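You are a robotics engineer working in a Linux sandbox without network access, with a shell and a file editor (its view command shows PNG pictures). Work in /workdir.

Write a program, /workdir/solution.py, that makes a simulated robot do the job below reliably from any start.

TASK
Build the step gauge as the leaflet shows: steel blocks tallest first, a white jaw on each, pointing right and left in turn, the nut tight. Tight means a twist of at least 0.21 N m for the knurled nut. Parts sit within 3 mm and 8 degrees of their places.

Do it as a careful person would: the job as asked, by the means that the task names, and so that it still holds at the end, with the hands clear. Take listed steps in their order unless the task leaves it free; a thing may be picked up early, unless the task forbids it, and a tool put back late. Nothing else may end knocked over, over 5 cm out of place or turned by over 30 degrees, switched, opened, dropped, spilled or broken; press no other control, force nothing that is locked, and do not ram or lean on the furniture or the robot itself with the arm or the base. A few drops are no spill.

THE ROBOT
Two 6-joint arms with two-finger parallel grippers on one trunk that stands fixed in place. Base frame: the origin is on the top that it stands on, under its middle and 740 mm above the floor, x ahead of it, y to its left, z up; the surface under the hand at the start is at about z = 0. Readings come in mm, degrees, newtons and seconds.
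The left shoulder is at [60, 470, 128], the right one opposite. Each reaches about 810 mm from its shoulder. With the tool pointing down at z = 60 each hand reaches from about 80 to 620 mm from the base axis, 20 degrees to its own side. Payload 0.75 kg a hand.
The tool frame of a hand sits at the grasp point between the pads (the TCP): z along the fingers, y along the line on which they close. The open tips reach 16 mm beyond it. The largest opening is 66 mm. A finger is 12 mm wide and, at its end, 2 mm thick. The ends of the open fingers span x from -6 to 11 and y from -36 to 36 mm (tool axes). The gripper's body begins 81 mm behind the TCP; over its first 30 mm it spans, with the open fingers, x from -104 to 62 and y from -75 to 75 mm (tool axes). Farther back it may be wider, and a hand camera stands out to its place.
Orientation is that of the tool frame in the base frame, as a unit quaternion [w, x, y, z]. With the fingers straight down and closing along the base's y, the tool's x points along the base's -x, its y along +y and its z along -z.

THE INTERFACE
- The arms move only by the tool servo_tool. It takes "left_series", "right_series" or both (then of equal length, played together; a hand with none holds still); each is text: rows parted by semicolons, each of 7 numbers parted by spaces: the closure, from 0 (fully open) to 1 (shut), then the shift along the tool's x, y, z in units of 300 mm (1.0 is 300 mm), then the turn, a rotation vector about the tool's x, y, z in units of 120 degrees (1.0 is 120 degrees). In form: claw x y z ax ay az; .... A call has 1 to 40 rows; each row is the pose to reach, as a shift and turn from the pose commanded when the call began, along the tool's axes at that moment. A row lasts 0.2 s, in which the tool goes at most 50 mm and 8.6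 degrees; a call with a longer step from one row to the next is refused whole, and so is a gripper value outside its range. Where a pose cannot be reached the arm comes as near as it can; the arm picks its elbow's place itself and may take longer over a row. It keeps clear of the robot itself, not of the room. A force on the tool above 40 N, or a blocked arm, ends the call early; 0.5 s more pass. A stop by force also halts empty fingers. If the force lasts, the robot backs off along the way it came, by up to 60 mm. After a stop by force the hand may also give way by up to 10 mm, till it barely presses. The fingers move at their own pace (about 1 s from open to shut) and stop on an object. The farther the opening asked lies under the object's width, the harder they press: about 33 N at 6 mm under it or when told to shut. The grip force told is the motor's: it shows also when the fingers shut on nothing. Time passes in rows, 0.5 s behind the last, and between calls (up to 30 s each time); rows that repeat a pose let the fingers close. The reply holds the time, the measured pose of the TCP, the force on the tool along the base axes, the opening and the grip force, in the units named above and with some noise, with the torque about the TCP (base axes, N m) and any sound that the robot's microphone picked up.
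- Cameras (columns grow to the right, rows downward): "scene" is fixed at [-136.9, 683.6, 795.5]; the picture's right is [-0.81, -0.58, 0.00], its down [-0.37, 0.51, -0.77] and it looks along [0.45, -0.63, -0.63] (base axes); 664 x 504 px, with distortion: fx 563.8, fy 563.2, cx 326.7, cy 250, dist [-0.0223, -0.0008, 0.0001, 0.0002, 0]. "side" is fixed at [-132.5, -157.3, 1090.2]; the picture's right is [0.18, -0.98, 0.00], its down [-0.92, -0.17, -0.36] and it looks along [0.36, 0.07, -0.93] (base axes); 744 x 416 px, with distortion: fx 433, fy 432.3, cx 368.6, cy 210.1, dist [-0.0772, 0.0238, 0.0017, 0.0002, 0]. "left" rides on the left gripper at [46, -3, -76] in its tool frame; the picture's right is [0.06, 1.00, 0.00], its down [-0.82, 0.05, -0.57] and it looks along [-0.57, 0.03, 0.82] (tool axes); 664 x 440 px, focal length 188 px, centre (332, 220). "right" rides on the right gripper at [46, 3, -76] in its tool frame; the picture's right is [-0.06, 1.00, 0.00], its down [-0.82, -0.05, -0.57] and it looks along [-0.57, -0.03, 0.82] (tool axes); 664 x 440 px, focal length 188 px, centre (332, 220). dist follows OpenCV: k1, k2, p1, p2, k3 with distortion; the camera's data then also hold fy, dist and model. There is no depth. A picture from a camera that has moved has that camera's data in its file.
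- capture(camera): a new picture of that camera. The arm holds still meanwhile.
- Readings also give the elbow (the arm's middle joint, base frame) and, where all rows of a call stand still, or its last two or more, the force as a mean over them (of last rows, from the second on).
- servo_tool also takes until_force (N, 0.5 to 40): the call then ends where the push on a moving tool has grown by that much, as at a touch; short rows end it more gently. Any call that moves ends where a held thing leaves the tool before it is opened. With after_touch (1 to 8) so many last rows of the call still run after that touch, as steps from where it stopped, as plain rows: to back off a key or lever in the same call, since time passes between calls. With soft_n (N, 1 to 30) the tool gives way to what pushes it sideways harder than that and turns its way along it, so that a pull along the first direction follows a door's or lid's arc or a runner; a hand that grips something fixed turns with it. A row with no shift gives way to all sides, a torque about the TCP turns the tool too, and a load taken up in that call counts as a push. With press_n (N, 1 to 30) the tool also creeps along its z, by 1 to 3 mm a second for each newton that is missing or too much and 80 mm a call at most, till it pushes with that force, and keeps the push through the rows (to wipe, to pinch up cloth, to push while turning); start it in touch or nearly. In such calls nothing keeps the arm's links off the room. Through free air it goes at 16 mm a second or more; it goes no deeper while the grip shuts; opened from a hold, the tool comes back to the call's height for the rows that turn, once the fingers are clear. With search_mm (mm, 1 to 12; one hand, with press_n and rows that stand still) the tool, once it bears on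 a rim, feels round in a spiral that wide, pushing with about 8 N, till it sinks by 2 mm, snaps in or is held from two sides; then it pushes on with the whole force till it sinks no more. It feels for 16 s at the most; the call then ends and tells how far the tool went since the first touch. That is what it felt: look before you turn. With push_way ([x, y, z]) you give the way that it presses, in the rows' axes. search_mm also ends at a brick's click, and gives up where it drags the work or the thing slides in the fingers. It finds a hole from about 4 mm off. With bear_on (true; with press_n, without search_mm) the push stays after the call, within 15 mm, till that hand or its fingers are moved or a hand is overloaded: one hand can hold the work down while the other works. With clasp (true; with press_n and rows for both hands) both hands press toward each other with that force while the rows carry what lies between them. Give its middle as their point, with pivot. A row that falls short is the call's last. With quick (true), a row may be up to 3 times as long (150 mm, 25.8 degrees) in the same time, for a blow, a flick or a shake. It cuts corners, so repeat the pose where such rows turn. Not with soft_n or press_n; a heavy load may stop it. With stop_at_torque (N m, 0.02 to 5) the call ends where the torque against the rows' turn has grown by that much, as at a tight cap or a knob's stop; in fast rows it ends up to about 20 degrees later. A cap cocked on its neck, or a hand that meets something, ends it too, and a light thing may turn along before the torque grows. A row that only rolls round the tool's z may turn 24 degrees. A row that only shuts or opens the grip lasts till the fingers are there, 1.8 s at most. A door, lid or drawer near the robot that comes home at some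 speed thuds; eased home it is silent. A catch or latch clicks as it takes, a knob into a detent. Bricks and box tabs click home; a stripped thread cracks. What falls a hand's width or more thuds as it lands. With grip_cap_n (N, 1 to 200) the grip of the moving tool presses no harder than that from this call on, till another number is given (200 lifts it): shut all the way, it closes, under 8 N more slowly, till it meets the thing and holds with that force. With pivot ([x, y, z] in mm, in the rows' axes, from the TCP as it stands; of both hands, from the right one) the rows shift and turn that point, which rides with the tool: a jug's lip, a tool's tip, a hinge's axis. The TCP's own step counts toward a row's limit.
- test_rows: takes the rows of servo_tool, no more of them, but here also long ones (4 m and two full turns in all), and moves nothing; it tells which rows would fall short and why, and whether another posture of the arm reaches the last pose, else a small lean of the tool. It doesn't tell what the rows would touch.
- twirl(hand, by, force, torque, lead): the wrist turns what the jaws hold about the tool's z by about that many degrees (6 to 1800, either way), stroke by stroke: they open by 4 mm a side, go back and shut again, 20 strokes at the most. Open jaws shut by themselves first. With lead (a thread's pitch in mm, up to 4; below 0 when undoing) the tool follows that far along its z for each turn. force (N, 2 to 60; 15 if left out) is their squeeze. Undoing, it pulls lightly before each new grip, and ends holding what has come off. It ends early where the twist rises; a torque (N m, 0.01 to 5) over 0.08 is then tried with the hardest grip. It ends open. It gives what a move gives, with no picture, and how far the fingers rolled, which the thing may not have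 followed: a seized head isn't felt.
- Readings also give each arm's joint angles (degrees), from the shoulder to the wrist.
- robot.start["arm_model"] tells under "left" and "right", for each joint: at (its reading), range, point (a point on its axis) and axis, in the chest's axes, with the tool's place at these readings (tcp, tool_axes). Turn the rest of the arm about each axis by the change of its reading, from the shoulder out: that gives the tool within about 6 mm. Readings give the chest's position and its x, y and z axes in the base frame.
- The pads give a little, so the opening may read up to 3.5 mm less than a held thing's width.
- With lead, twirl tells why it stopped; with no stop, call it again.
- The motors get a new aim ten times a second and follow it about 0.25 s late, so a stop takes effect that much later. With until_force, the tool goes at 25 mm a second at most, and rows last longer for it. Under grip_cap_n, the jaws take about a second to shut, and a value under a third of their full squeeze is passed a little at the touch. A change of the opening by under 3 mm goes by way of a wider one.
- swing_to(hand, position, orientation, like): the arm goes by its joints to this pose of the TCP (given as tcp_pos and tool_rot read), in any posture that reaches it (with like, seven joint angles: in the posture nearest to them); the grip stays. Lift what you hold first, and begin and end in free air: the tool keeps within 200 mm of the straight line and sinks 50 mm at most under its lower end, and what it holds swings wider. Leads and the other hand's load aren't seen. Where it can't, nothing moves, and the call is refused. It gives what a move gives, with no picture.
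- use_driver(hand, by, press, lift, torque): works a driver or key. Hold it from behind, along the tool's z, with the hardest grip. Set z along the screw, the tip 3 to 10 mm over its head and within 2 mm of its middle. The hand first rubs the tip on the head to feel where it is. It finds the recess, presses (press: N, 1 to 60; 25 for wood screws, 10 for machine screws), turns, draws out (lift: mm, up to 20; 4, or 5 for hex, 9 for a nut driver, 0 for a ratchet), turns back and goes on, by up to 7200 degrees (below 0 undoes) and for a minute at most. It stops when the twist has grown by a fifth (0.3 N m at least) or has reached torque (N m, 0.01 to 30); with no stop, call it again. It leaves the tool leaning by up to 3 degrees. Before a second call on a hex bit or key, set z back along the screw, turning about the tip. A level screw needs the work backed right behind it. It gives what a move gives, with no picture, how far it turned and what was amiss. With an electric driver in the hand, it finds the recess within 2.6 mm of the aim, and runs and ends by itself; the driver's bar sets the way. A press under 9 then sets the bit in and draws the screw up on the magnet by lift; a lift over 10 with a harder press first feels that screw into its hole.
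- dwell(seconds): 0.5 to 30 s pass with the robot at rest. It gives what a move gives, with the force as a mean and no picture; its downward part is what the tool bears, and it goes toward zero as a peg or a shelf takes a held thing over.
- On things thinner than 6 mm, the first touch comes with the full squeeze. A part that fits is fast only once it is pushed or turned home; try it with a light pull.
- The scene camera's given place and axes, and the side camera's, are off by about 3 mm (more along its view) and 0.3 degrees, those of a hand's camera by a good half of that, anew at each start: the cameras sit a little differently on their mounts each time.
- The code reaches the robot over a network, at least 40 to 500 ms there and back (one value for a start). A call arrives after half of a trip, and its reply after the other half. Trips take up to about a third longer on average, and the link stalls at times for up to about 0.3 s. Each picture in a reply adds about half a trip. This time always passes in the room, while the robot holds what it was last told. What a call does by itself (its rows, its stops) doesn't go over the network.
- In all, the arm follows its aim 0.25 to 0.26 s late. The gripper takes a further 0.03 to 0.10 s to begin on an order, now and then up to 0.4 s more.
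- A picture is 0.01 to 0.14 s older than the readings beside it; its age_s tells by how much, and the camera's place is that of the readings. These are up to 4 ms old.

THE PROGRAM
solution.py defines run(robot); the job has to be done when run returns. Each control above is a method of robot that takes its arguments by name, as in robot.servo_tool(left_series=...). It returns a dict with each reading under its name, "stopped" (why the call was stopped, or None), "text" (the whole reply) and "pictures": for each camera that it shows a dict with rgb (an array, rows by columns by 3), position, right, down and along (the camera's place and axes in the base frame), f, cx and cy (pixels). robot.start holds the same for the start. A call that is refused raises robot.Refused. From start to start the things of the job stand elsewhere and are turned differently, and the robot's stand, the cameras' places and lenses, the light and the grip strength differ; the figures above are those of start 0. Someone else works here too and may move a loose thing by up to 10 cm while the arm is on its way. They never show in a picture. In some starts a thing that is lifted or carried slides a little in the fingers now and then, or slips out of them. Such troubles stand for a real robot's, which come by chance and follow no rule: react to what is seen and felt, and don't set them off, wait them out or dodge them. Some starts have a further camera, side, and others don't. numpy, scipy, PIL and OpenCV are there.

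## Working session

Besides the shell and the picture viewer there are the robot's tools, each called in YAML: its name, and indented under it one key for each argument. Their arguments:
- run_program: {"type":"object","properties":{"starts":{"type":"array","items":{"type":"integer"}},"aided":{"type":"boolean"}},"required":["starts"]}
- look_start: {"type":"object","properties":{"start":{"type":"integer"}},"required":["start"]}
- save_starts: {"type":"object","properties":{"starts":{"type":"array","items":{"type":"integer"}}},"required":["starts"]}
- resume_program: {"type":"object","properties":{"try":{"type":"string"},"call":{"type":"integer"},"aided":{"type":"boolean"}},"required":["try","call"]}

Start 0 reads:
t: 0.0
left_tcp_pos: [397.0, 470.6, 299.1]
left_tool_rot: [-0.007, 0.0, 1.0, -0.001]
left_force: [-0.1, 1.0, 0.1]
left_moment: [-0.01, 0.02, 0.01]
left_gripper_width: 66.0
left_gripper_force: 0.0
left_joint angles: [-0.2, -2.2, 0.0, 79.0, 0.1, 104.1, -0.2]
left_elbow: [109.7, 471.0, 429.6]
right_tcp_pos: [312.5, -469.6, 304.6]
right_tool_rot: [-0.005, 0.0, 1.0, -0.001]
right_force: [0.8, -0.3, 0.3]
right_moment: [0.0, -0.02, -0.03]
right_gripper_width: 66.0
right_gripper_force: 0.0
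right_joint angles: [0.2, -18.1, 0.0, 94.0, -0.1, 104.7, 0.1]
right_elbow: [23.1, -468.9, 429.4]
chest position: [0.0, -0.1, 128.2]
chest axes: [[1.0, 0.0, 0.0], [0.0, 1.0, 0.0], [0.0, 0.0, 1.0]]
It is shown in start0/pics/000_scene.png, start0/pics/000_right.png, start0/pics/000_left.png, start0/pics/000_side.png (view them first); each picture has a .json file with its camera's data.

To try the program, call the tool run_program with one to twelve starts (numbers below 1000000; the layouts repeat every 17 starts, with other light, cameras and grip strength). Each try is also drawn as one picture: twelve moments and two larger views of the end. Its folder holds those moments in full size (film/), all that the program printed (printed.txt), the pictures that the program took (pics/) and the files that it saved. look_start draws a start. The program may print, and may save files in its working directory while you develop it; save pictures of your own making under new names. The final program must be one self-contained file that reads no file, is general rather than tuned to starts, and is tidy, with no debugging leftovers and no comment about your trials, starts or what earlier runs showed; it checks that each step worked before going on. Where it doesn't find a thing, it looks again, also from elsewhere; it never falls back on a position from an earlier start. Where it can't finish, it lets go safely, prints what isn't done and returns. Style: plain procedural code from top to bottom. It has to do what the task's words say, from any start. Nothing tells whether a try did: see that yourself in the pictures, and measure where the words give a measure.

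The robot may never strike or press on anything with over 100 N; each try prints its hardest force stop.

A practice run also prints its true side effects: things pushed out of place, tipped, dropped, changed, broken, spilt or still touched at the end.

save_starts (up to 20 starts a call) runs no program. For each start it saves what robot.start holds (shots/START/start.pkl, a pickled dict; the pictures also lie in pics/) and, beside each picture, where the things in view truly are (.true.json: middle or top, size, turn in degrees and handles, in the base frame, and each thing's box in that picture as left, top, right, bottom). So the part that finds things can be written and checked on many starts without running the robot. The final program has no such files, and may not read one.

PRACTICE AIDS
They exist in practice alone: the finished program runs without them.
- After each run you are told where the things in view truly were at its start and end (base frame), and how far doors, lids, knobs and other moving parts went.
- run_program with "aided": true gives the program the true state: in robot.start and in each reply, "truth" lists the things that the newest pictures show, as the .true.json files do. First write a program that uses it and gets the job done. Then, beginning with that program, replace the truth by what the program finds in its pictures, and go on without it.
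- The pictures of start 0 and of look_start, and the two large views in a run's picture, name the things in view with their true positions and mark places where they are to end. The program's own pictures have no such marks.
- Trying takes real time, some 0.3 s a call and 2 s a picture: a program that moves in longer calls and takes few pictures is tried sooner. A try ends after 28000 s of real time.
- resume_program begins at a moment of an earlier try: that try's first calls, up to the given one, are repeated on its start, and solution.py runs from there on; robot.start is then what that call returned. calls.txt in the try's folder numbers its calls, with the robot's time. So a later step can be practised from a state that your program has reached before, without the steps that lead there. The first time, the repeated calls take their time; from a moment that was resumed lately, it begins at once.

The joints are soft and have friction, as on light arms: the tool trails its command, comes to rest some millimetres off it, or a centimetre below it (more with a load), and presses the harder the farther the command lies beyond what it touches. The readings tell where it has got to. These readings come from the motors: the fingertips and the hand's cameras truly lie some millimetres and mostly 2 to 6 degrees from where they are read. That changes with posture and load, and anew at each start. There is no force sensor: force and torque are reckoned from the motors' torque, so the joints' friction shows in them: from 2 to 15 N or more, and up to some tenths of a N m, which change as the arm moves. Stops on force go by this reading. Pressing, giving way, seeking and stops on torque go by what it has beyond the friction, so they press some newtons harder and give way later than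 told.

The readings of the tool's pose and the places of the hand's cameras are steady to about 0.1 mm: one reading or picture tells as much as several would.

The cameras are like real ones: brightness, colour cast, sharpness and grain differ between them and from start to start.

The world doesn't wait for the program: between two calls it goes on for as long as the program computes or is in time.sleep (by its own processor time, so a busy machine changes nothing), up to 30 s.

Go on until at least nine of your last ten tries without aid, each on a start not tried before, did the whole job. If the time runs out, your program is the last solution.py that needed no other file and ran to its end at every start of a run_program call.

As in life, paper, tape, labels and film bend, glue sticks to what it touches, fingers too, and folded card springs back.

```bash
cd /workdir; ls -laR . | head -60; cat start0/pics/*.json; nproc; free -g; python3 -c "import cv2, scipy, numpy, sys; print(cv2.__version__, scipy.__version__, numpy.__version__, sys.version)"
```

```text
.:
total 16
drwxr-xr-x  4 agent agent 4096 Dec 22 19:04 .
drwxr-xr-x 22 root  root  4096 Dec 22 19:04 ..
drwxr-xr-x  2 agent agent 4096 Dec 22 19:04 pics
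drwxr-xr-x  3 agent agent 4096 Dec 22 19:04 start0

./pics:
total 8
drwxr-xr-x 2 agent agent 4096 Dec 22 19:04 .
drwxr-xr-x 4 agent agent 4096 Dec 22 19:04 ..

./start0:
total 12
drwxr-xr-x 3 agent agent 4096 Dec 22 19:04 .
drwxr-xr-x 4 agent agent 4096 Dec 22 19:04 ..
drwxr-xr-x 2 agent agent 4096 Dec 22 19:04 pics

./start0/pics:
total 1516
drwxr-xr-x 2 agent agent   4096 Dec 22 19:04 .
drwxr-xr-x 3 agent agent   4096 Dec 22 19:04 ..
-rw-r--r-- 1 agent agent    193 Jan  1  1970 000_left.json
-rw-r--r-- 1 agent agent 340934 Jan  1  1970 000_left.png
-rw-r--r-- 1 agent agent    197 Jan  1  1970 000_right.json
-rw-r--r-- 1 agent agent 347669 Jan  1  1970 000_right.png
-rw-r--r-- 1 agent agent    274 Jan  1  1970 000_scene.json
-rw-r--r-- 1 agent agent 429835 Jan  1  1970 000_scene.png
-rw-r--r-- 1 agent agent    276 Jan  1  1970 000_side.json
-rw-r--r-- 1 agent agent 402194 Jan  1  1970 000_side.png
{"position": [350.6, 468.6, 376.4], "right": [-0.0585, 0.9983, 0.0012], "down": [0.8252, 0.0477, 0.563], "along": [0.5619, 0.034, -0.8265], "f": 188.4, "cx": 332.0, "cy": 220.0, "age_s": 0.091}{"position": [266.3, -466.2, 380.5], "right": [0.0608, 0.9981, 0.0001], "down": [0.8233, -0.0502, 0.5655], "along": [0.5645, -0.0343, -0.8248], "f": 188.4, "cx": 332.0, "cy": 220.0, "age_s": 0.086}{"position": [-136.9, 683.6, 795.5], "right": [-0.8132, -0.582, 0.0], "down": [-0.3685, 0.5149, -0.774], "along": [0.4505, -0.6294, -0.6332], "f": 563.8, "cx": 326.7, "cy": 250.0, "fy": 563.2, "dist": [-0.0223, -0.0008, 0.0001, 0.0002, 0], "model": "radial", "age_s": 0.121}{"position": [-132.5, -157.3, 1090.2], "right": [0.1787, -0.9839, 0.0], "down": [-0.9161, -0.1664, -0.3648], "along": [0.3589, 0.0652, -0.9311], "f": 433.0, "cx": 368.6, "cy": 210.1, "fy": 432.3, "dist": [-0.0772, 0.0238, 0.0017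, 0.0002, 0], "model": "radial", "age_s": 0.101}2
               total        used        free      shared  buff/cache   available
Mem:               3           0           3           0           0           3
Swap:              0           0           0
4.12.0 1.16.1 2.3.5 3.13.15 (main, Aug  5 2026, 12:25:43) [GCC 15.3.0]
```

View /workdir/start0/pics/000_scene.png

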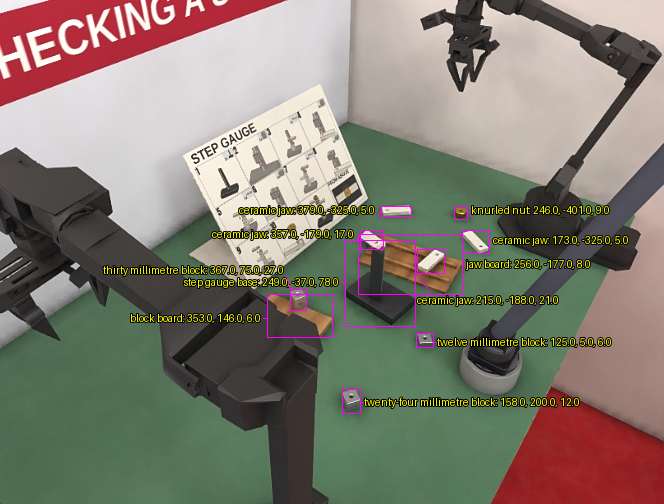

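View /workdir/start0/pics/000_side.png

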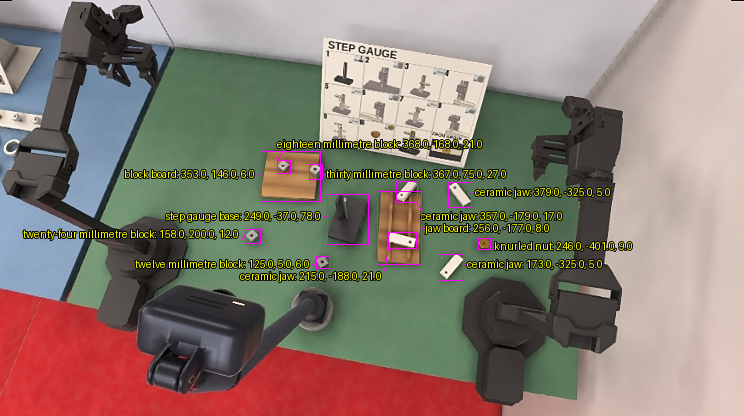

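View /workdir/start0/pics/000_left.png

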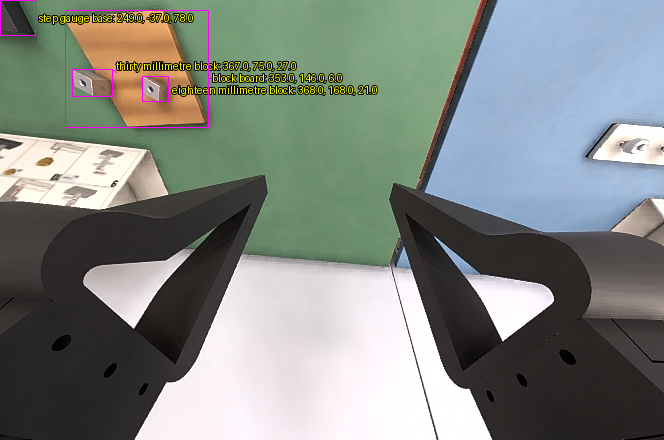

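View /workdir/start0/pics/000_right.png

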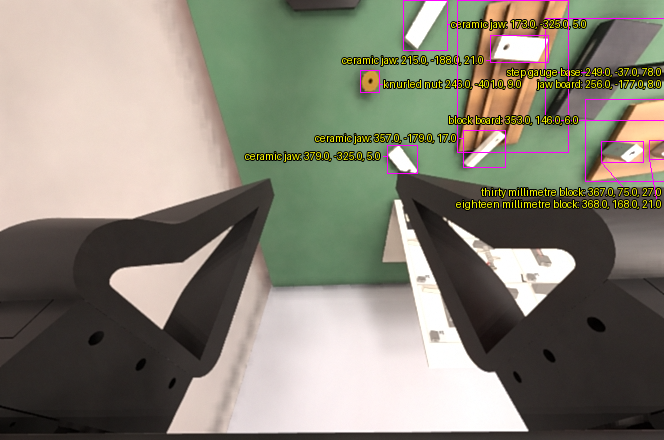

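save_starts:
  starts: [0,1,2,3,4,5,6,7,8,9,10,11,12,13,14,15,16]

```text
shots/0: start.pkl, pics/000_scene.true.json, pics/000_right.true.json, pics/000_left.true.json, pics/000_side.true.json
shots/1: start.pkl, pics/000_scene.true.json, pics/000_right.true.json, pics/000_left.true.json, pics/000_side.true.json
shots/2: start.pkl, pics/000_scene.true.json, pics/000_right.true.json, pics/000_left.true.json, pics/000_side.true.json
shots/3: start.pkl, pics/000_scene.true.json, pics/000_right.true.json, pics/000_left.true.json, pics/000_side.true.json
shots/4: start.pkl, pics/000_scene.true.json, pics/000_right.true.json, pics/000_left.true.json, pics/000_side.true.json
shots/5: start.pkl, pics/000_scene.true.json, pics/000_right.true.json, pics/000_left.true.json, pics/000_side.true.json
shots/6: start.pkl, pics/000_scene.true.json, pics/000_right.true.json, pics/000_left.true.json, pics/000_side.true.json
shots/7: start.pkl, pics/000_scene.true.json, pics/000_right.true.json, pics/000_left.true.json, pics/000_side.true.json
shots/8: start.pkl, pics/000_scene.true.json, pics/000_right.true.json, pics/000_left.true.json, pics/000_side.true.json
shots/9: start.pkl, pics/000_scene.true.json, pics/000_right.true.json, pics/000_left.true.json, pics/000_side.true.json
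shots/10: start.pkl, pics/000_scene.true.json, pics/000_right.true.json, pics/000_left.true.json, pics/000_side.true.json
shots/11: start.pkl, pics/000_scene.true.json, pics/000_right.true.json, pics/000_left.true.json, pics/000_side.true.json
shots/12: start.pkl, pics/000_scene.true.json, pics/000_right.true.json, pics/000_left.true.json, pics/000_side.true.json
shots/13: start.pkl, pics/000_scene.true.json, pics/000_right.true.json, pics/000_left.true.json, pics/000_side.true.json
shots/14: start.pkl, pics/000_scene.true.json, pics/000_right.true.json, pics/000_left.true.json, pics/000_side.true.json
shots/15: start.pkl, pics/000_scene.true.json, pics/000_right.true.json, pics/000_left.true.json, pics/000_side.true.json
shots/16: start.pkl, pics/000_scene.true.json, pics/000_right.true.json, pics/000_left.true.json, pics/000_side.true.json
```

look_start:
  start: 1

```text
t: 0.0
left_tcp_pos: [350.9, 39.1, 224.6]
left_tool_rot: [-0.004, 0.002, 1.0, 0.007]
left_force: [1.1, -0.9, 0.8]
left_moment: [-0.02, 0.03, -0.01]
left_gripper_width: 66.2
left_gripper_force: 0.1
left_joint angles: [56.0, 42.4, 0.0, 25.0, 0.0, 113.5, 55.7]
left_elbow: [198.7, 265.8, 309.1]
right_tcp_pos: [295.6, -193.8, 286.1]
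right_tool_rot: [-0.004, -0.002, 1.0, -0.005]
right_force: [0.0, -0.1, -0.4]
right_moment: [-0.03, 0.01, -0.03]
right_gripper_width: 65.9
right_gripper_force: 0.1
right_joint angles: [49.5, 2.3, 0.0, 76.0, 0.0, 102.4, 49.2]
right_elbow: [106.6, -413.6, 425.7]
chest position: [0.1, 0.2, 127.7]
chest axes: [[1.0, 0.0, 0.0], [0.0, 1.0, 0.0], [0.0, 0.0, 1.0]]
pictures: runs/002_start1/pics/000_scene.png, runs/002_start1/pics/000_right.png, runs/002_start1/pics/000_left.png, runs/002_start1/pics/000_side.png
```

```bash
cd /workdir; ls -R shots/0 runs; cat shots/0/pics/000_side.true.json; python3 -c "
import pickle
s=pickle.load(open('shots/0/start.pkl','rb'))
for k,v in s.items():
    if k=='pictures':
        for c,p in v.items(): print(c,{a:(b if a!='rgb' else b.shape) for a,b in p.items()})
    else: print(k,repr(v))
"
```

```text
runs:
002_start1

runs/002_start1:
pics

runs/002_start1/pics:
000_left.json
000_left.png
000_right.json
000_right.png
000_scene.json
000_scene.png
000_side.json
000_side.png

shots/0:
pics
start.pkl

shots/0/pics:
000_left.json
000_left.png
000_left.true.json
000_right.json
000_right.png
000_right.true.json
000_scene.json
000_scene.png
000_scene.true.json
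000_side.json
000_side.png
000_side.true.json
{"time_s": 0.0, "things": [{"name": "step gauge base", "centre": [249.0, -37.0, 78.0], "size": [120.0, 75.0, 156.0], "yaw": -7.0, "tilt": 0, "foot_top_z": [0.0, 156.0], "box": [327, 194, 368, 244]}, {"name": "thirty millimetre block", "centre": [367.0, 75.0, 27.0], "size": [24.0, 24.0, 30.0], "yaw": 154.0, "tilt": 0, "foot_top_z": [12.0, 42.0], "box": [309, 164, 322, 179]}, {"name": "ceramic jaw", "centre": [173.0, -325.0, 5.0], "size": [68.0, 24.0, 10.0], "yaw": -32.0, "tilt": 0, "foot_top_z": [0.0, 10.0], "box": [439, 254, 463, 280]}, {"name": "twenty-four millimetre block", "centre": [158.0, 200.0, 12.0], "size": [24.0, 24.0, 24.0], "yaw": -124.0, "tilt": 0, "foot_top_z": [0.0, 24.0], "box": [245, 229, 260, 243]}, {"name": "ceramic jaw", "centre": [215.0, -188.0, 21.0], "size": [68.0, 24.0, 10.0], "yaw": 85.0, "tilt": 0, "foot_top_z": [16.0, 26.0], "box": [388, 232, 416, 248]}, {"name": "eighteen millimetre block", "centre": [368.0, 168.0, 21.0], "size": [24.0, 24.0, 18.0], "yaw": 152.0, "tilt": 0, "foot_top_z": [12.0, 30.0], "box": [277, 160, 290, 173]}, {"name": "ceramic jaw", "centre": [379.0, -325.0, 5.0], "size": [68.0, 24.0, 10.0], "yaw": -138.0, "tilt": 0, "foot_top_z": [0.0, 10.0], "box": [448, 182, 471, 207]}, {"name": "twelve millimetre block", "centre": [125.0, 5.0, 6.0], "size": [24.0, 24.0, 12.0], "yaw": -142.0, "tilt": 0, "foot_top_z": [0.0, 12.0], "box": [316, 256, 329, 268]}, {"name": "ceramic jaw", "centre": [357.0, -179.0, 17.0], "size": [68.0, 24.0, 10.0], "yaw": -26.0, "tilt": 29, "foot_top_z": [0.0, 34.0], "box": [396, 181, 417, 202]}, {"name": "knurled nut", "centre": [246.0, -401.0, 9.0], "size": [28.0, 28.0, 18.0], "yaw": -143.0, "tilt": 0, "foot_top_z": [0.0, 18.0], "box": [478, 238, 490, 249]}, {"name":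 "jaw board", "centre": [256.0, -177.0, 8.0], "size": [110.0, 200.0, 16.0], "yaw": -84.0, "tilt": 0, "foot_top_z": [0.0, 16.0], "box": [377, 191, 421, 264]}, {"name": "block board", "centre": [353.0, 146.0, 6.0], "size": [150.0, 140.0, 12.0], "yaw": -83.0, "tilt": 0, "foot_top_z": [0.0, 12.0], "box": [261, 151, 320, 201]}]}stopped None
text 't: 0.0\nleft_tcp_pos: [397.0, 470.6, 299.1]\nleft_tool_rot: [-0.007, 0.0, 1.0, -0.001]\nleft_force: [-0.1, 1.0, 0.1]\nleft_moment: [-0.01, 0.02, 0.01]\nleft_gripper_width: 66.0\nleft_gripper_force: 0.0\nleft_joint angles: [-0.2, -2.2, 0.0, 79.0, 0.1, 104.1, -0.2]\nleft_elbow: [109.7, 471.0, 429.6]\nright_tcp_pos: [312.5, -469.6, 304.6]\nright_tool_rot: [-0.005, 0.0, 1.0, -0.001]\nright_force: [0.8, -0.3, 0.3]\nright_moment: [0.0, -0.02, -0.03]\nright_gripper_width: 66.0\nright_gripper_force: 0.0\nright_joint angles: [0.2, -18.1, 0.0, 94.0, -0.1, 104.7, 0.1]\nright_elbow: [23.1, -468.9, 429.4]\nchest position: [0.0, -0.1, 128.2]\nchest axes: [[1.0, 0.0, 0.0], [0.0, 1.0, 0.0], [0.0, 0.0, 1.0]]'
t 0.0
left_tcp_pos [397.0, 470.6, 299.1]
left_tool_rot [-0.007, 0.0, 1.0, -0.001]
left_force [-0.1, 1.0, 0.1]
left_moment [-0.01, 0.02, 0.01]
left_gripper_width 66.0
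left_gripper_force 0.0
left_joint angles [-0.2, -2.2, 0.0, 79.0, 0.1, 104.1, -0.2]
left_elbow [109.7, 471.0, 429.6]
right_tcp_pos [312.5, -469.6, 304.6]
right_tool_rot [-0.005, 0.0, 1.0, -0.001]
right_force [0.8, -0.3, 0.3]
right_moment [0.0, -0.02, -0.03]
right_gripper_width 66.0
right_gripper_force 0.0
right_joint angles [0.2, -18.1, 0.0, 94.0, -0.1, 104.7, 0.1]
right_elbow [23.1, -468.9, 429.4]
chest position [0.0, -0.1, 128.2]
chest axes [[1.0, 0.0, 0.0], [0.0, 1.0, 0.0], [0.0, 0.0, 1.0]]
scene {'position': array([-136.9,  683.6,  795.5]), 'right': array([-0.8132, -0.582 ,  0.    ]), 'down': array([-0.3685,  0.5149, -0.774 ]), 'along': array([ 0.4505, -0.6294, -0.6332]), 'f': 563.8, 'cx': 326.7, 'cy': 250.0, 'fy': 563.2, 'dist': array([-0.0223, -0.0008,  0.0001,  0.0002,  0.    ]), 'model': 'radial', 'age_s': 0.121, 'rgb': (504, 664, 3)}
right {'position': array([ 266.3, -466.2,  380.5]), 'right': array([6.080e-02, 9.981e-01, 1.000e-04]), 'down': array([ 0.8233, -0.0502,  0.5655]), 'along': array([ 0.5645, -0.0343, -0.8248]), 'f': 188.4, 'cx': 332.0, 'cy': 220.0, 'age_s': 0.086, 'rgb': (440, 664, 3)}
left {'position': array([350.6, 468.6, 376.4]), 'right': array([-0.0585,  0.9983,  0.0012]), 'down': array([0.8252, 0.0477, 0.563 ]), 'along': array([ 0.5619,  0.034 , -0.8265]), 'f': 188.4, 'cx': 332.0, 'cy': 220.0, 'age_s': 0.091, 'rgb': (440, 664, 3)}
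side {'position': array([-132.5, -157.3, 1090.2]), 'right': array([ 0.1787, -0.9839,  0.    ]), 'down': array([-0.9161, -0.1664, -0.3648]), 'along': array([ 0.3589,  0.0652, -0.9311]), 'f': 433.0, 'cx': 368.6, 'cy': 210.1, 'fy': 432.3, 'dist': array([-0.0772,  0.0238,  0.0017,  0.0002,  0.    ]), 'model': 'radial', 'age_s': 0.101, 'rgb': (416, 744, 3)}
arm_model {'left': {'at': [-0.17, -2.2, 0.0, 78.97, 0.11, 104.09, -0.22], 'range': [[-175.0, 175.0], [-104.0, 70.0], [0.0, 0.0], [2.0, 178.0], [-175.0, 175.0], [-105.0, 126.0], [-175.0, 175.0]], 'point': [[60.0, 470.0, -48.0], [60.0, 470.0, 0.0], [60.0, 470.0, 0.0], [108.0, 470.1, 302.1], [302.7, 470.7, 347.9], [400.0, 471.0, 370.8], [398.4, 470.8, 266.0]], 'axis': [[0.0, 0.0, -1.0], [-0.003, 1.0, 0.0], [0.0, 0.0, 0.0], [-0.003, 1.0, 0.0], [-0.9734, -0.0029, -0.2289], [-0.0026, 1.0, -0.0019], [0.0149, 0.0019, 0.9999]], 'slides': [False, False, False, False, False, False, False], 'tcp': [397.1, 470.6, 171.1], 'tool_axes': [[-0.9999, 0.0005, 0.0141], [0.0004, 1.0, -0.0019], [-0.0141, -0.0019, -0.9999]]}, 'right': {'at': [0.19, -18.05, 0.0, 94.03, -0.1, 104.71, 0.12], 'range': [[-175.0, 175.0], [-104.0, 70.0], [0.0, 0.0], [2.0, 178.0], [-175.0, 175.0], [-105.0, 126.0], [-175.0, 175.0]], 'point': [[60.0, -470.0, -48.0], [60.0, -470.0, 0.0], [60.0, -470.0, 0.0], [23.6, -470.1, 303.7], [217.7, -469.5, 352.2], [314.7, -469.1, 376.4], [313.4, -469.3, 271.7]], 'axis': [[0.0, 0.0, 1.0], [-0.0034, 1.0, 0.0], [0.0, 0.0, 0.0], [-0.0034, 1.0, 0.0], [0.9702, 0.0033, 0.2424], [-0.0029, 1.0, -0.0017], [-0.012, -0.0018, -0.9999]], 'slides': [False, False, False, False, False, False, False], 'tcp': [312.4, -469.5, 176.7], 'tool_axes': [[-0.9999, 0.0001, 0.0112], [0.0, 1.0, -0.0018], [-0.0112, -0.0018, -0.9999]]}}
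```

View /workdir/runs/002_start1/pics/000_scene.png

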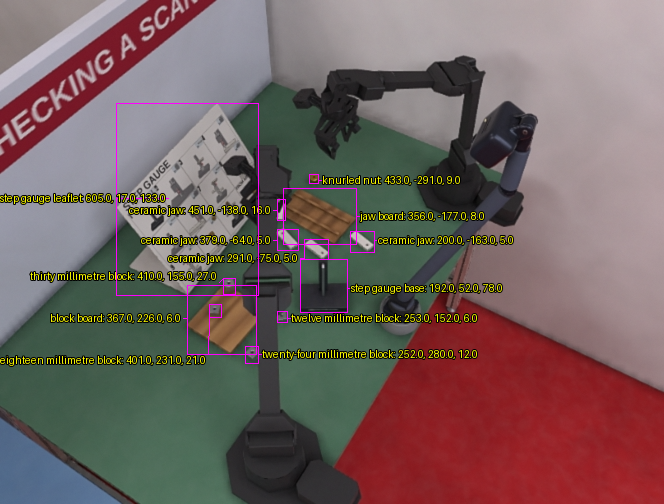

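```bash
cd /workdir; mkdir -p dev; cat > dev/sheet.py <<'E'
import pickle, json, numpy as np, cv2, glob
for cam in ['scene','side']:
    ims=[]
    for i in range(17):
        s=pickle.load(open(f'shots/{i}/start.pkl','rb'))
        P=s['pictures'] if 'pictures' in s else s
        im=P[cam]['rgb'][:,:,::-1].copy()
        im=cv2.resize(im,(664,int(664*im.shape[0]/im.shape[1])))
        c=np.zeros((504,664,3),np.uint8); c[:min(504,im.shape[0])]=im[:504]
        cv2.putText(c,str(i),(10,30),0,1,(0,255,255),2)
        ims.append(c)
    ims.append(ims[0]*0)
    for k in range(3):
        g=np.vstack([np.hstack(ims[k*6+r*3:k*6+r*3+3]) for r in range(2)])
        cv2.imwrite(f'dev/sheet_{cam}{k}.png',g)
E
python3 dev/sheet.py
python3 - <<'E'
import pickle, json, glob
for i in range(17):
    s=pickle.load(open(f'/workdir/shots/{i}/start.pkl','rb'))
    print('==',i,s['left_tcp_pos'],s['right_tcp_pos'], [ (c,s[c]['rgb'].shape,s[c]['position'].tolist(), s[c]['f']) for c in ['scene','side'] if c in s], s['left']['f'],s['left']['rgb'].shape, s['chest position'], s['arm_model']['left']['point'][1], s['arm_model']['right']['point'][1])
    T={}
    for f in glob.glob(f'/workdir/shots/{i}/pics/*.true.json'):
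        for t in json.load(open(f))['things']:
            T[(t['name'],tuple(t['centre']))]=t
    for k in sorted(T):
        t=T[k]; print('   ',t['name'],t['centre'],t['size'],t['yaw'],t['tilt'],t['foot_top_z'], {a:b for a,b in t.items() if a not in ('name','centre','size','yaw','tilt','foot_top_z','box')} or '')
E
```

```text
Traceback (most recent call last):
  File "<stdin>", line 4, in <module>
KeyError: 'left'
```

```bash
cd /workdir; python3 - <<'E'
import pickle, json, glob
for i in range(17):
    s=pickle.load(open(f'/workdir/shots/{i}/start.pkl','rb')); p=s['pictures']
    print('==',i,s['left_tcp_pos'],s['right_tcp_pos'], [ (c,p[c]['rgb'].shape,p[c]['position'].tolist(), p[c]['f']) for c in ['scene','side'] if c in p], p['left']['f'],p['left']['rgb'].shape, s['chest position'], s['arm_model']['left']['point'][1], s['arm_model']['right']['point'][1])
    T={}
    for f in glob.glob(f'/workdir/shots/{i}/pics/*.true.json'):
        for t in json.load(open(f))['things']:
            T[(t['name'],tuple(t['centre']))]=t
    for k in sorted(T):
        t=T[k]; print('   ',t['name'][:14],[int(v) for v in t['centre']],t['size'] if ('board' in t['name'] or 'leaf' in t['name'] or i<2) else '',t['yaw'],t['tilt'],t['foot_top_z'], {a:b for a,b in t.items() if a not in ('name','centre','size','yaw','tilt','foot_top_z','box')} or '')
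E
```

```text
== 0 [397.0, 470.6, 299.1] [312.5, -469.6, 304.6] [('scene', (504, 664, 3), [-136.9, 683.6, 795.5], 563.8), ('side', (416, 744, 3), [-132.5, -157.3, 1090.2], 433.0)] 188.4 (440, 664, 3) [0.0, -0.1, 128.2] [60.0, 470.0, 0.0] [60.0, -470.0, 0.0]
    block board [353, 146, 6] [150.0, 140.0, 12.0] -83.0 0 [0.0, 12.0] 
    ceramic jaw [173, -325, 5] [68.0, 24.0, 10.0] -32.0 0 [0.0, 10.0] 
    ceramic jaw [215, -188, 21] [68.0, 24.0, 10.0] 85.0 0 [16.0, 26.0] 
    ceramic jaw [357, -179, 17] [68.0, 24.0, 10.0] -26.0 29 [0.0, 34.0] 
    ceramic jaw [379, -325, 5] [68.0, 24.0, 10.0] -138.0 0 [0.0, 10.0] 
    eighteen milli [368, 168, 21] [24.0, 24.0, 18.0] 152.0 0 [12.0, 30.0] 
    jaw board [256, -177, 8] [110.0, 200.0, 16.0] -84.0 0 [0.0, 16.0] 
    knurled nut [246, -401, 9] [28.0, 28.0, 18.0] -143.0 0 [0.0, 18.0] 
    step gauge bas [249, -37, 78] [120.0, 75.0, 156.0] -7.0 0 [0.0, 156.0] 
    thirty millime [367, 75, 27] [24.0, 24.0, 30.0] 154.0 0 [12.0, 42.0] 
    twelve millime [125, 5, 6] [24.0, 24.0, 12.0] -142.0 0 [0.0, 12.0] 
    twenty-four mi [158, 200, 12] [24.0, 24.0, 24.0] -124.0 0 [0.0, 24.0] 
== 1 [350.9, 39.1, 224.6] [295.6, -193.8, 286.1] [('scene', (504, 664, 3), [-298.5, 845.5, 1427.3], 662.0), ('side', (416, 744, 3), [66.2, 191.0, 992.1], 524.9)] 188.4 (440, 664, 3) [0.1, 0.2, 127.7] [60.0, 470.0, 0.0] [60.0, -470.0, 0.0]
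    block board [367, 226, 6] [150.0, 140.0, 12.0] -93.0 0 [0.0, 12.0] 
    ceramic jaw [200, -163, 5] [68.0, 24.0, 10.0] -15.0 0 [0.0, 10.0] 
    ceramic jaw [291, -75, 5] [68.0, 24.0, 10.0] -12.0 0 [0.0, 10.0] 
    ceramic jaw [379, -64, 5] [68.0, 24.0, 10.0] 158.0 0 [0.0, 10.0] 
    ceramic jaw [451, -138, 16] [68.0, 24.0, 10.0] 116.0 18 [1.0, 32.0] 
    eighteen milli [401, 231, 21] [24.0, 24.0, 18.0] 116.0 0 [12.0, 30.0] 
    jaw board [356, -177, 8] [110.0, 200.0, 16.0] -94.0 0 [0.0, 16.0] 
    knurled nut [433, -291, 9] [28.0, 28.0, 18.0] -15.0 0 [0.0, 18.0] 
    step gauge bas [192, 52, 78] [120.0, 75.0, 156.0] -148.0 0 [0.0, 156.0] 
    step gauge lea [605, 17, 133] [420.0, 193.0, 265.0] -87.0 0 [0.0, 265.0] 
    thirty millime [410, 155, 27] [24.0, 24.0, 30.0] -130.0 0 [12.0, 42.0] 
    twelve millime [253, 152, 6] [24.0, 24.0, 12.0] 43.0 0 [0.0, 12.0] 
    twenty-four mi [252, 280, 12] [24.0, 24.0, 24.0] -98.0 0 [0.0, 24.0] 
== 2 [396.5, 471.1, 255.6] [300.2, -330.7, 259.6] [('scene', (504, 664, 3), [-135.2, -450.7, 876.1], 497.1), ('side', (416, 744, 3), [-143.5, 138.1, 1043.1], 524.9)] 188.4 (440, 664, 3) [0.1, 0.0, 128.1] [60.0, 470.0, 0.0] [60.0, -470.0, 0.0]
    block board [284, 263, 6] [150.0, 140.0, 12.0] -72.0 0 [0.0, 12.0] 
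    ceramic jaw [131, -238, 17]  30.0 18 [5.0, 29.0] 
    ceramic jaw [159, -101, 9]  -117.0 7 [0.0, 18.0] 
    ceramic jaw [268, -158, 18]  -155.0 33 [0.0, 36.0] 
    ceramic jaw [400, -237, 5]  125.0 0 [0.0, 10.0] 
    eighteen milli [328, 306, 21]  59.0 0 [12.0, 30.0] 
    jaw board [170, -189, 8] [110.0, 200.0, 16.0] -83.0 0 [0.0, 16.0] 
    knurled nut [26, -229, 9]  -179.0 0 [0.0, 18.0] 
    step gauge bas [236, 18, 78]  22.0 0 [0.0, 156.0] 
    thirty millime [327, 240, 27]  -78.0 0 [12.0, 42.0] 
    twelve millime [92, 148, 6]  -174.0 0 [0.0, 12.0] 
    twenty-four mi [141, 309, 12]  -129.0 0 [0.0, 24.0] 
== 3 [316.4, 157.2, 262.9] [266.9, -109.2, 279.1] [('scene', (504, 664, 3), [673.7, 446.3, 773.4], 521.5), ('side', (416, 744, 3), [-17.0, 141.4, 1000.7], 372.2)] 188.4 (440, 664, 3) [0.0, -0.1, 128.0] [60.0, 470.0, 0.0] [60.0, -470.0, 0.0]
    block board [334, 364, 6] [150.0, 140.0, 12.0] -117.0 0 [0.0, 12.0] 
    ceramic jaw [205, -49, 15]  93.0 19 [0.0, 29.0] 
    ceramic jaw [295, -23, 16]  -120.0 18 [1.0, 32.0] 
    ceramic jaw [325, -152, 9]  -27.0 7 [0.0, 18.0] 
    ceramic jaw [376, -30, 14]  -144.0 16 [0.0, 28.0] 
    eighteen milli [322, 316, 21]  -2.0 0 [12.0, 30.0] 
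    jaw board [309, -72, 8] [110.0, 200.0, 16.0] -101.0 0 [0.0, 16.0] 
    knurled nut [203, -276, 9]  -39.0 0 [0.0, 18.0] 
    step gauge bas [112, 134, 78]  -97.0 0 [0.0, 156.0] 
    step gauge lea [621, 65, 133] [420.0, 193.0, 265.0] -80.0 0 [0.0, 265.0] 
    thirty millime [365, 212, 15]  91.0 0 [0.0, 30.0] 
    twelve millime [421, 234, 6]  120.0 0 [0.0, 12.0] 
    twenty-four mi [315, 371, 24]  -66.0 0 [12.0, 36.0] 
== 4 [288.1, 8.7, 224.3] [336.4, -247.3, 262.1] [('scene', (504, 664, 3), [755.5, 345.4, 778.5], 538.6), ('side', (416, 744, 3), [-3.7, -62.3, 1042.6], 434.7)] 188.4 (440, 664, 3) [0.1, 0.2, 128.0] [60.0, 470.0, 0.0] [60.0, -470.0, 0.0]
    block board [291, 275, 6] [150.0, 140.0, 12.0] -106.0 0 [0.0, 12.0] 
    ceramic jaw [248, -251, 15]  83.0 17 [0.0, 31.0] 
    ceramic jaw [261, -82, 5]  144.0 0 [0.0, 10.0] 
    ceramic jaw [357, -193, 21]  -85.0 0 [16.0, 26.0] 
    ceramic jaw [384, -74, 5]  47.0 0 [0.0, 10.0] 
    eighteen milli [330, 368, 12]  167.0 90 [0.0, 24.0] 
    jaw board [332, -195, 8] [110.0, 200.0, 16.0] -85.0 0 [0.0, 16.0] 
    knurled nut [370, -322, 9]  89.0 0 [0.0, 18.0] 
    step gauge bas [151, 50, 78]  45.0 0 [0.0, 156.0] 
    step gauge lea [577, -48, 133] [420.0, 193.0, 265.0] -90.0 0 [0.0, 265.0] 
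    thirty millime [321, 170, 15]  -81.0 0 [0.0, 30.0] 
    twelve millime [282, 59, 6]  127.0 0 [0.0, 12.0] 
    twenty-four mi [159, 262, 12]  152.0 0 [0.0, 24.0] 
== 5 [342.1, 84.3, 225.2] [361.7, -208.0, 225.8] [('scene', (504, 664, 3), [496.1, 664.2, 725.9], 566.7), ('side', (416, 744, 3), [-94.7, 93.9, 1351.8], 524.9)] 188.4 (440, 664, 3) [0.0, 0.2, 128.0] [60.0, 470.0, 0.0] [60.0, -470.0, 0.0]
    block board [322, 345, 6] [150.0, 140.0, 12.0] -83.0 0 [0.0, 12.0] 
    ceramic jaw [189, -52, 9]  154.0 10 [0.0, 18.0] 
    ceramic jaw [260, -28, 5]  -80.0 0 [0.0, 10.0] 
    ceramic jaw [366, -74, 14]  -66.0 15 [0.0, 28.0] 
    ceramic jaw [388, -208, 10]  125.0 8 [0.0, 20.0] 
    eighteen milli [302, 389, 21]  -97.0 0 [12.0, 30.0] 
    jaw board [300, -130, 8] [110.0, 200.0, 16.0] -90.0 0 [0.0, 16.0] 
    knurled nut [153, -149, 9]  129.0 0 [0.0, 18.0] 
    step gauge bas [265, 110, 78]  96.0 0 [0.0, 156.0] 
    step gauge lea [551, 69, 133] [420.0, 193.0, 265.0] -90.0 0 [0.0, 265.0] 
    thirty millime [434, 304, 12]  -174.0 90 [0.0, 24.0] 
    twelve millime [195, 260, 6]  144.0 0 [0.0, 12.0] 
    twenty-four mi [203, 313, 12]  8.0 0 [0.0, 24.0] 
== 6 [287.6, 19.0, 224.3] [385.6, -412.6, 302.8] [('scene', (504, 664, 3), [674.4, 956.8, 806.1], 662.0), ('side', (416, 744, 3), [-235.7, 89.7, 1333.0], 524.9)] 188.4 (440, 664, 3) [0.1, 0.2, 127.9] [60.0, 470.0, 0.0] [60.0, -470.0, 0.0]
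    block board [223, 184, 6] [150.0, 140.0, 12.0] -58.0 0 [0.0, 12.0] 
    ceramic jaw [271, -231, 17]  161.0 10 [6.0, 28.0] 
    ceramic jaw [349, -149, 5]  155.0 0 [0.0, 10.0] 
    ceramic jaw [409, -264, 20]  -50.0 18 [5.0, 35.0] 
    ceramic jaw [444, -141, 5]  174.0 0 [0.0, 10.0] 
    eighteen milli [410, 318, 9]  114.0 0 [0.0, 18.0] 
    jaw board [350, -230, 8] [110.0, 200.0, 16.0] -90.0 0 [0.0, 16.0] 
    knurled nut [113, -157, 9]  -87.0 0 [0.0, 18.0] 
    step gauge bas [211, -17, 78]  -59.0 0 [0.0, 156.0] 
    step gauge lea [611, 12, 133] [420.0, 193.0, 265.0] -96.0 0 [0.0, 265.0] 
    thirty millime [315, 135, 15]  133.0 0 [0.0, 30.0] 
    twelve millime [213, 202, 18]  155.0 0 [12.0, 24.0] 
    twenty-four mi [151, 203, 24]  -131.0 0 [12.0, 36.0] 
== 7 [320.6, 147.0, 226.2] [330.5, -122.5, 225.4] [('scene', (504, 664, 3), [736.1, -218.0, 779.2], 572.4), ('side', (416, 744, 3), [30.3, -40.4, 1022.7], 402.1)] 188.4 (440, 664, 3) [0.1, -0.1, 127.9] [60.0, 470.0, 0.0] [60.0, -470.0, 0.0]
    block board [288, 330, 6] [150.0, 140.0, 12.0] -92.0 0 [0.0, 12.0] 
    ceramic jaw [176, -110, 14]  -170.0 15 [0.0, 27.0] 
    ceramic jaw [261, -36, 5]  -122.0 0 [0.0, 10.0] 
    ceramic jaw [357, -34, 5]  21.0 0 [0.0, 10.0] 
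    ceramic jaw [395, -131, 13]  -11.0 0 [8.0, 18.0] 
    eighteen milli [304, 434, 9]  1.0 0 [0.0, 18.0] 
    jaw board [300, -130, 8] [110.0, 200.0, 16.0] -90.0 0 [0.0, 16.0] 
    knurled nut [349, -232, 9]  -145.0 0 [0.0, 18.0] 
    step gauge bas [274, 139, 78]  77.0 0 [0.0, 156.0] 
    step gauge lea [550, 153, 133] [420.0, 193.0, 265.0] -85.0 0 [0.0, 265.0] 
    thirty millime [347, 286, 27]  127.0 0 [12.0, 42.0] 
    twelve millime [65, 240, 6]  -65.0 0 [0.0, 12.0] 
    twenty-four mi [183, 378, 12]  82.0 0 [0.0, 24.0] 
== 8 [351.1, 33.0, 224.3] [362.9, -263.0, 226.0] [('scene', (504, 664, 3), [-124.0, -471.2, 790.5], 619.9), ('side', (416, 744, 3), [468.4, -21.3, 1355.4], 524.9)] 188.4 (440, 664, 3) [-0.1, 0.2, 128.0] [60.0, 470.0, 0.0] [60.0, -470.0, 0.0]
    block board [195, 352, 6] [150.0, 140.0, 12.0] -90.0 0 [0.0, 12.0] 
    ceramic jaw [140, -237, 15]  58.0 24 [0.0, 29.0] 
    ceramic jaw [263, -250, 5]  55.0 0 [0.0, 10.0] 
    ceramic jaw [294, -41, 5]  12.0 0 [0.0, 10.0] 
    ceramic jaw [375, -51, 5]  87.0 0 [0.0, 10.0] 
    eighteen milli [289, 350, 12]  166.0 90 [0.0, 24.0] 
    jaw board [229, -172, 8] [110.0, 200.0, 16.0] -62.0 0 [0.0, 16.0] 
    knurled nut [223, -287, 9]  -139.0 0 [0.0, 18.0] 
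    step gauge bas [149, 83, 78]  -60.0 0 [0.0, 156.0] 
    step gauge lea [543, 130, 133] [420.0, 193.0, 265.0] -94.0 0 [0.0, 265.0] 
    thirty millime [333, 261, 15]  -121.0 0 [0.0, 30.0] 
    twelve millime [280, 190, 6]  55.0 0 [0.0, 12.0] 
    twenty-four mi [205, 415, 24]  85.0 0 [12.0, 36.0] 
== 9 [341.9, 83.9, 224.6] [316.0, -156.8, 248.5] [('scene', (504, 664, 3), [-225.5, -463.8, 722.4], 654.9), ('side', (416, 744, 3), [98.4, 37.4, 1050.8], 392.2)] 188.4 (440, 664, 3) [-0.2, -0.1, 128.1] [60.0, 470.0, 0.0] [60.0, -470.0, 0.0]
    block board [268, 365, 6] [150.0, 140.0, 12.0] -77.0 0 [0.0, 12.0] 
    ceramic jaw [96, -70, 15]  1.0 21 [0.0, 31.0] 
    ceramic jaw [241, -74, 21]  153.0 0 [16.0, 26.0] 
    ceramic jaw [268, -219, 5]  151.0 0 [0.0, 10.0] 
    ceramic jaw [370, -46, 5]  175.0 0 [0.0, 10.0] 
    eighteen milli [314, 433, 21]  84.0 0 [12.0, 30.0] 
    jaw board [202, -75, 8] [110.0, 200.0, 16.0] -87.0 0 [0.0, 16.0] 
    knurled nut [188, -175, 9]  67.0 0 [0.0, 18.0] 
    step gauge bas [314, 107, 78]  -158.0 0 [0.0, 156.0] 
    step gauge lea [561, 190, 133] [420.0, 193.0, 265.0] -81.0 0 [0.0, 265.0] 
    thirty millime [327, 219, 15]  -8.0 0 [0.0, 30.0] 
    twelve millime [243, 295, 18]  -76.0 0 [12.0, 24.0] 
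    twenty-four mi [203, 406, 24]  6.0 0 [12.0, 36.0] 
== 10 [396.5, 470.5, 276.1] [280.6, -341.8, 281.9] [('scene', (504, 664, 3), [-287.6, -444.0, 804.9], 654.8), ('side', (416, 744, 3), [-55.1, 241.4, 1047.9], 524.9)] 188.4 (440, 664, 3) [0.1, 0.3, 127.9] [60.0, 470.0, 0.0] [60.0, -470.0, 0.0]
    block board [243, 165, 6] [150.0, 140.0, 12.0] -77.0 0 [0.0, 12.0] 
    ceramic jaw [194, -156, 17]  -65.0 18 [1.0, 33.0] 
    ceramic jaw [291, -315, 5]  -22.0 0 [0.0, 10.0] 
    ceramic jaw [309, -204, 21]  -93.0 0 [16.0, 26.0] 
    ceramic jaw [387, -269, 13]  124.0 14 [0.0, 26.0] 
    eighteen milli [437, 272, 9]  -83.0 0 [0.0, 18.0] 
    jaw board [284, -203, 8] [110.0, 200.0, 16.0] -93.0 0 [0.0, 16.0] 
    knurled nut [284, -402, 9]  166.0 0 [0.0, 18.0] 
    step gauge bas [236, -27, 78]  71.0 0 [0.0, 156.0] 
    thirty millime [433, 166, 15]  -156.0 0 [0.0, 30.0] 
    twelve millime [395, 76, 6]  -126.0 0 [0.0, 12.0] 
    twenty-four mi [250, 204, 24]  -162.0 0 [12.0, 36.0] 
== 11 [288.4, 16.0, 224.5] [314.8, -275.7, 337.6] [('scene', (504, 664, 3), [795.9, 394.5, 792.5], 500.8), ('side', (416, 744, 3), [-188.4, -125.9, 1355.2], 524.9)] 188.4 (440, 664, 3) [0.1, -0.0, 128.0] [60.0, 470.0, 0.0] [60.0, -470.0, 0.0]
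    block board [381, 349, 6] [150.0, 140.0, 12.0] -78.0 0 [0.0, 12.0] 
    ceramic jaw [212, -155, 5]  -42.0 0 [0.0, 10.0] 
    ceramic jaw [313, -234, 13]  -122.0 14 [0.0, 27.0] 
    ceramic jaw [424, -214, 15]  162.0 18 [3.0, 27.0] 
    ceramic jaw [448, -82, 5]  -27.0 0 [0.0, 10.0] 
    eighteen milli [466, 351, 15]  92.0 37 [0.0, 29.0] 
    jaw board [359, -170, 8] [110.0, 200.0, 16.0] -85.0 0 [0.0, 16.0] 
    knurled nut [341, -319, 9]  150.0 0 [0.0, 18.0] 
    step gauge bas [217, 40, 78]  54.0 0 [0.0, 156.0] 
    step gauge lea [627, 39, 133] [420.0, 193.0, 265.0] -90.0 0 [0.0, 265.0] 
    thirty millime [485, 253, 12]  -140.0 90 [0.0, 24.0] 
    twelve millime [301, 205, 6]  75.0 0 [0.0, 12.0] 
    twenty-four mi [245, 310, 12]  24.0 0 [0.0, 24.0] 
== 12 [397.1, 469.1, 284.9] [302.7, -333.5, 290.7] [('scene', (504, 664, 3), [-212.7, 541.4, 929.0], 521.8), ('side', (416, 744, 3), [-310.7, -128.5, 1392.7], 524.9)] 188.4 (440, 664, 3) [-0.1, -0.1, 128.3] [60.0, 470.0, 0.0] [60.0, -470.0, 0.0]
    block board [249, 193, 6] [150.0, 140.0, 12.0] -83.0 0 [0.0, 12.0] 
    ceramic jaw [102, -146, 5]  130.0 0 [0.0, 10.0] 
    ceramic jaw [195, -234, 20]  103.0 11 [8.0, 31.0] 
    ceramic jaw [298, -227, 21]  -94.0 0 [16.0, 26.0] 
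    ceramic jaw [341, -109, 5]  -129.0 0 [0.0, 10.0] 
    eighteen milli [321, 288, 9]  -86.0 0 [0.0, 18.0] 
    jaw board [273, -225, 8] [110.0, 200.0, 16.0] -94.0 0 [0.0, 16.0] 
    knurled nut [112, -331, 9]  98.0 0 [0.0, 18.0] 
    step gauge bas [186, -9, 78]  95.0 0 [0.0, 156.0] 
    step gauge lea [506, -101, 133] [420.0, 193.0, 265.0] -92.0 0 [0.0, 265.0] 
    thirty millime [263, 239, 27]  -3.0 0 [12.0, 42.0] 
    twelve millime [249, 156, 18]  35.0 0 [12.0, 24.0] 
    twenty-four mi [161, 331, 12]  100.0 0 [0.0, 24.0] 
== 13 [331.6, 120.1, 262.5] [307.0, -173.6, 268.5] [('scene', (504, 664, 3), [-255.8, 592.5, 668.2], 656.3), ('side', (416, 744, 3), [-74.7, -103.0, 974.0], 461.8)] 188.4 (440, 664, 3) [-0.3, -0.0, 128.1] [60.0, 470.0, 0.0] [60.0, -470.0, 0.0]
    block board [336, 344, 6] [150.0, 140.0, 12.0] -108.0 0 [0.0, 12.0] 
    ceramic jaw [154, -37, 19]  -12.0 16 [8.0, 30.0] 
    ceramic jaw [228, -30, 20]  93.0 12 [8.0, 32.0] 
    ceramic jaw [240, -248, 5]  -95.0 0 [0.0, 10.0] 
    ceramic jaw [311, -104, 9]  53.0 21 [0.0, 18.0] 
    eighteen milli [326, 246, 12]  -7.0 90 [0.0, 24.0] 
    jaw board [199, -48, 8] [110.0, 200.0, 16.0] -86.0 0 [0.0, 16.0] 
    knurled nut [363, -225, 9]  114.0 0 [0.0, 18.0] 
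    step gauge bas [330, 92, 78]  11.0 0 [0.0, 156.0] 
    step gauge lea [555, 49, 133] [420.0, 193.0, 265.0] -93.0 0 [0.0, 265.0] 
    thirty millime [353, 221, 15]  37.0 0 [0.0, 30.0] 
    twelve millime [125, 98, 6]  -152.0 0 [0.0, 12.0] 
    twenty-four mi [292, 385, 24]  5.0 0 [12.0, 36.0] 
== 14 [342.5, 81.8, 224.9] [286.2, -207.7, 289.4] [('scene', (504, 664, 3), [672.3, -433.8, 760.9], 540.1), ('side', (416, 744, 3), [26.7, -139.7, 1326.2], 524.9)] 188.4 (440, 664, 3) [-0.0, -0.0, 128.0] [60.0, 470.0, 0.0] [60.0, -470.0, 0.0]
    block board [384, 296, 6] [150.0, 140.0, 12.0] -79.0 0 [0.0, 12.0] 
    ceramic jaw [224, -87, 5]  -41.0 0 [0.0, 10.0] 
    ceramic jaw [325, -180, 21]  -90.0 0 [16.0, 26.0] 
    ceramic jaw [380, -84, 5]  99.0 0 [0.0, 10.0] 
    ceramic jaw [444, -146, 19]  171.0 38 [8.0, 31.0] 
    eighteen milli [409, 299, 21]  166.0 0 [12.0, 30.0] 
    jaw board [350, -180, 8] [110.0, 200.0, 16.0] -90.0 0 [0.0, 16.0] 
    knurled nut [261, -283, 9]  165.0 0 [0.0, 18.0] 
    step gauge bas [254, 108, 78]  90.0 0 [0.0, 156.0] 
    step gauge lea [647, 45, 133] [420.0, 193.0, 265.0] -79.0 0 [0.0, 265.0] 
    thirty millime [408, 170, 15]  -127.0 0 [0.0, 30.0] 
    twelve millime [332, 93, 6]  51.0 0 [0.0, 12.0] 
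    twenty-four mi [330, 303, 24]  86.0 0 [12.0, 36.0] 
== 15 [395.3, 470.5, 203.5] [273.8, -316.1, 351.6] [('scene', (504, 664, 3), [-83.6, 456.0, 927.3], 607.9), ('side', (416, 744, 3), [221.8, -74.8, 1109.5], 391.3)] 188.4 (440, 664, 3) [0.2, -0.1, 128.0] [60.0, 470.0, 0.0] [60.0, -470.0, 0.0]
    block board [255, 205, 6] [150.0, 140.0, 12.0] -93.0 0 [0.0, 12.0] 
    ceramic jaw [227, -284, 9]  52.0 7 [0.0, 19.0] 
    ceramic jaw [296, -153, 5]  180.0 0 [0.0, 10.0] 
    ceramic jaw [382, -263, 21]  -74.0 0 [16.0, 26.0] 
    ceramic jaw [424, -220, 21]  -82.0 0 [16.0, 26.0] 
    eighteen milli [401, 350, 9]  -44.0 0 [0.0, 18.0] 
    jaw board [358, -270, 8] [110.0, 200.0, 16.0] -74.0 0 [0.0, 16.0] 
    knurled nut [251, -403, 9]  -102.0 0 [0.0, 18.0] 
    step gauge bas [338, -53, 78]  39.0 0 [0.0, 156.0] 
    thirty millime [283, 182, 27]  -159.0 0 [12.0, 42.0] 
    twelve millime [228, 244, 18]  -161.0 0 [12.0, 24.0] 
    twenty-four mi [350, 320, 12]  -148.0 0 [0.0, 24.0] 
== 16 [395.1, 469.6, 202.9] [337.4, -477.1, 347.6] [('scene', (504, 664, 3), [-416.1, 514.0, 871.6], 544.4), ('side', (416, 744, 3), [-99.1, -28.8, 1171.0], 378.7)] 188.4 (440, 664, 3) [-0.2, 0.0, 128.0] [60.0, 470.0, 0.0] [60.0, -470.0, 0.0]
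    block board [206, 231, 6] [150.0, 140.0, 12.0] -70.0 0 [0.0, 12.0] 
    ceramic jaw [48, -189, 5]  114.0 0 [0.0, 10.0] 
    ceramic jaw [152, -260, 5]  177.0 0 [0.0, 10.0] 
    ceramic jaw [178, -99, 10]  75.0 8 [0.0, 20.0] 
    ceramic jaw [250, -74, 5]  162.0 0 [0.0, 10.0] 
    eighteen milli [213, 304, 21]  110.0 0 [12.0, 30.0] 
    knurled nut [197, -314, 9]  -127.0 0 [0.0, 18.0] 
    step gauge bas [132, 44, 78]  -101.0 0 [0.0, 156.0] 
    thirty millime [249, 210, 27]  -76.0 0 [12.0, 42.0] 
    twelve millime [-30, 158, 6]  -15.0 0 [0.0, 12.0] 
    twenty-four mi [74, 318, 12]  -114.0 0 [0.0, 24.0] 
```

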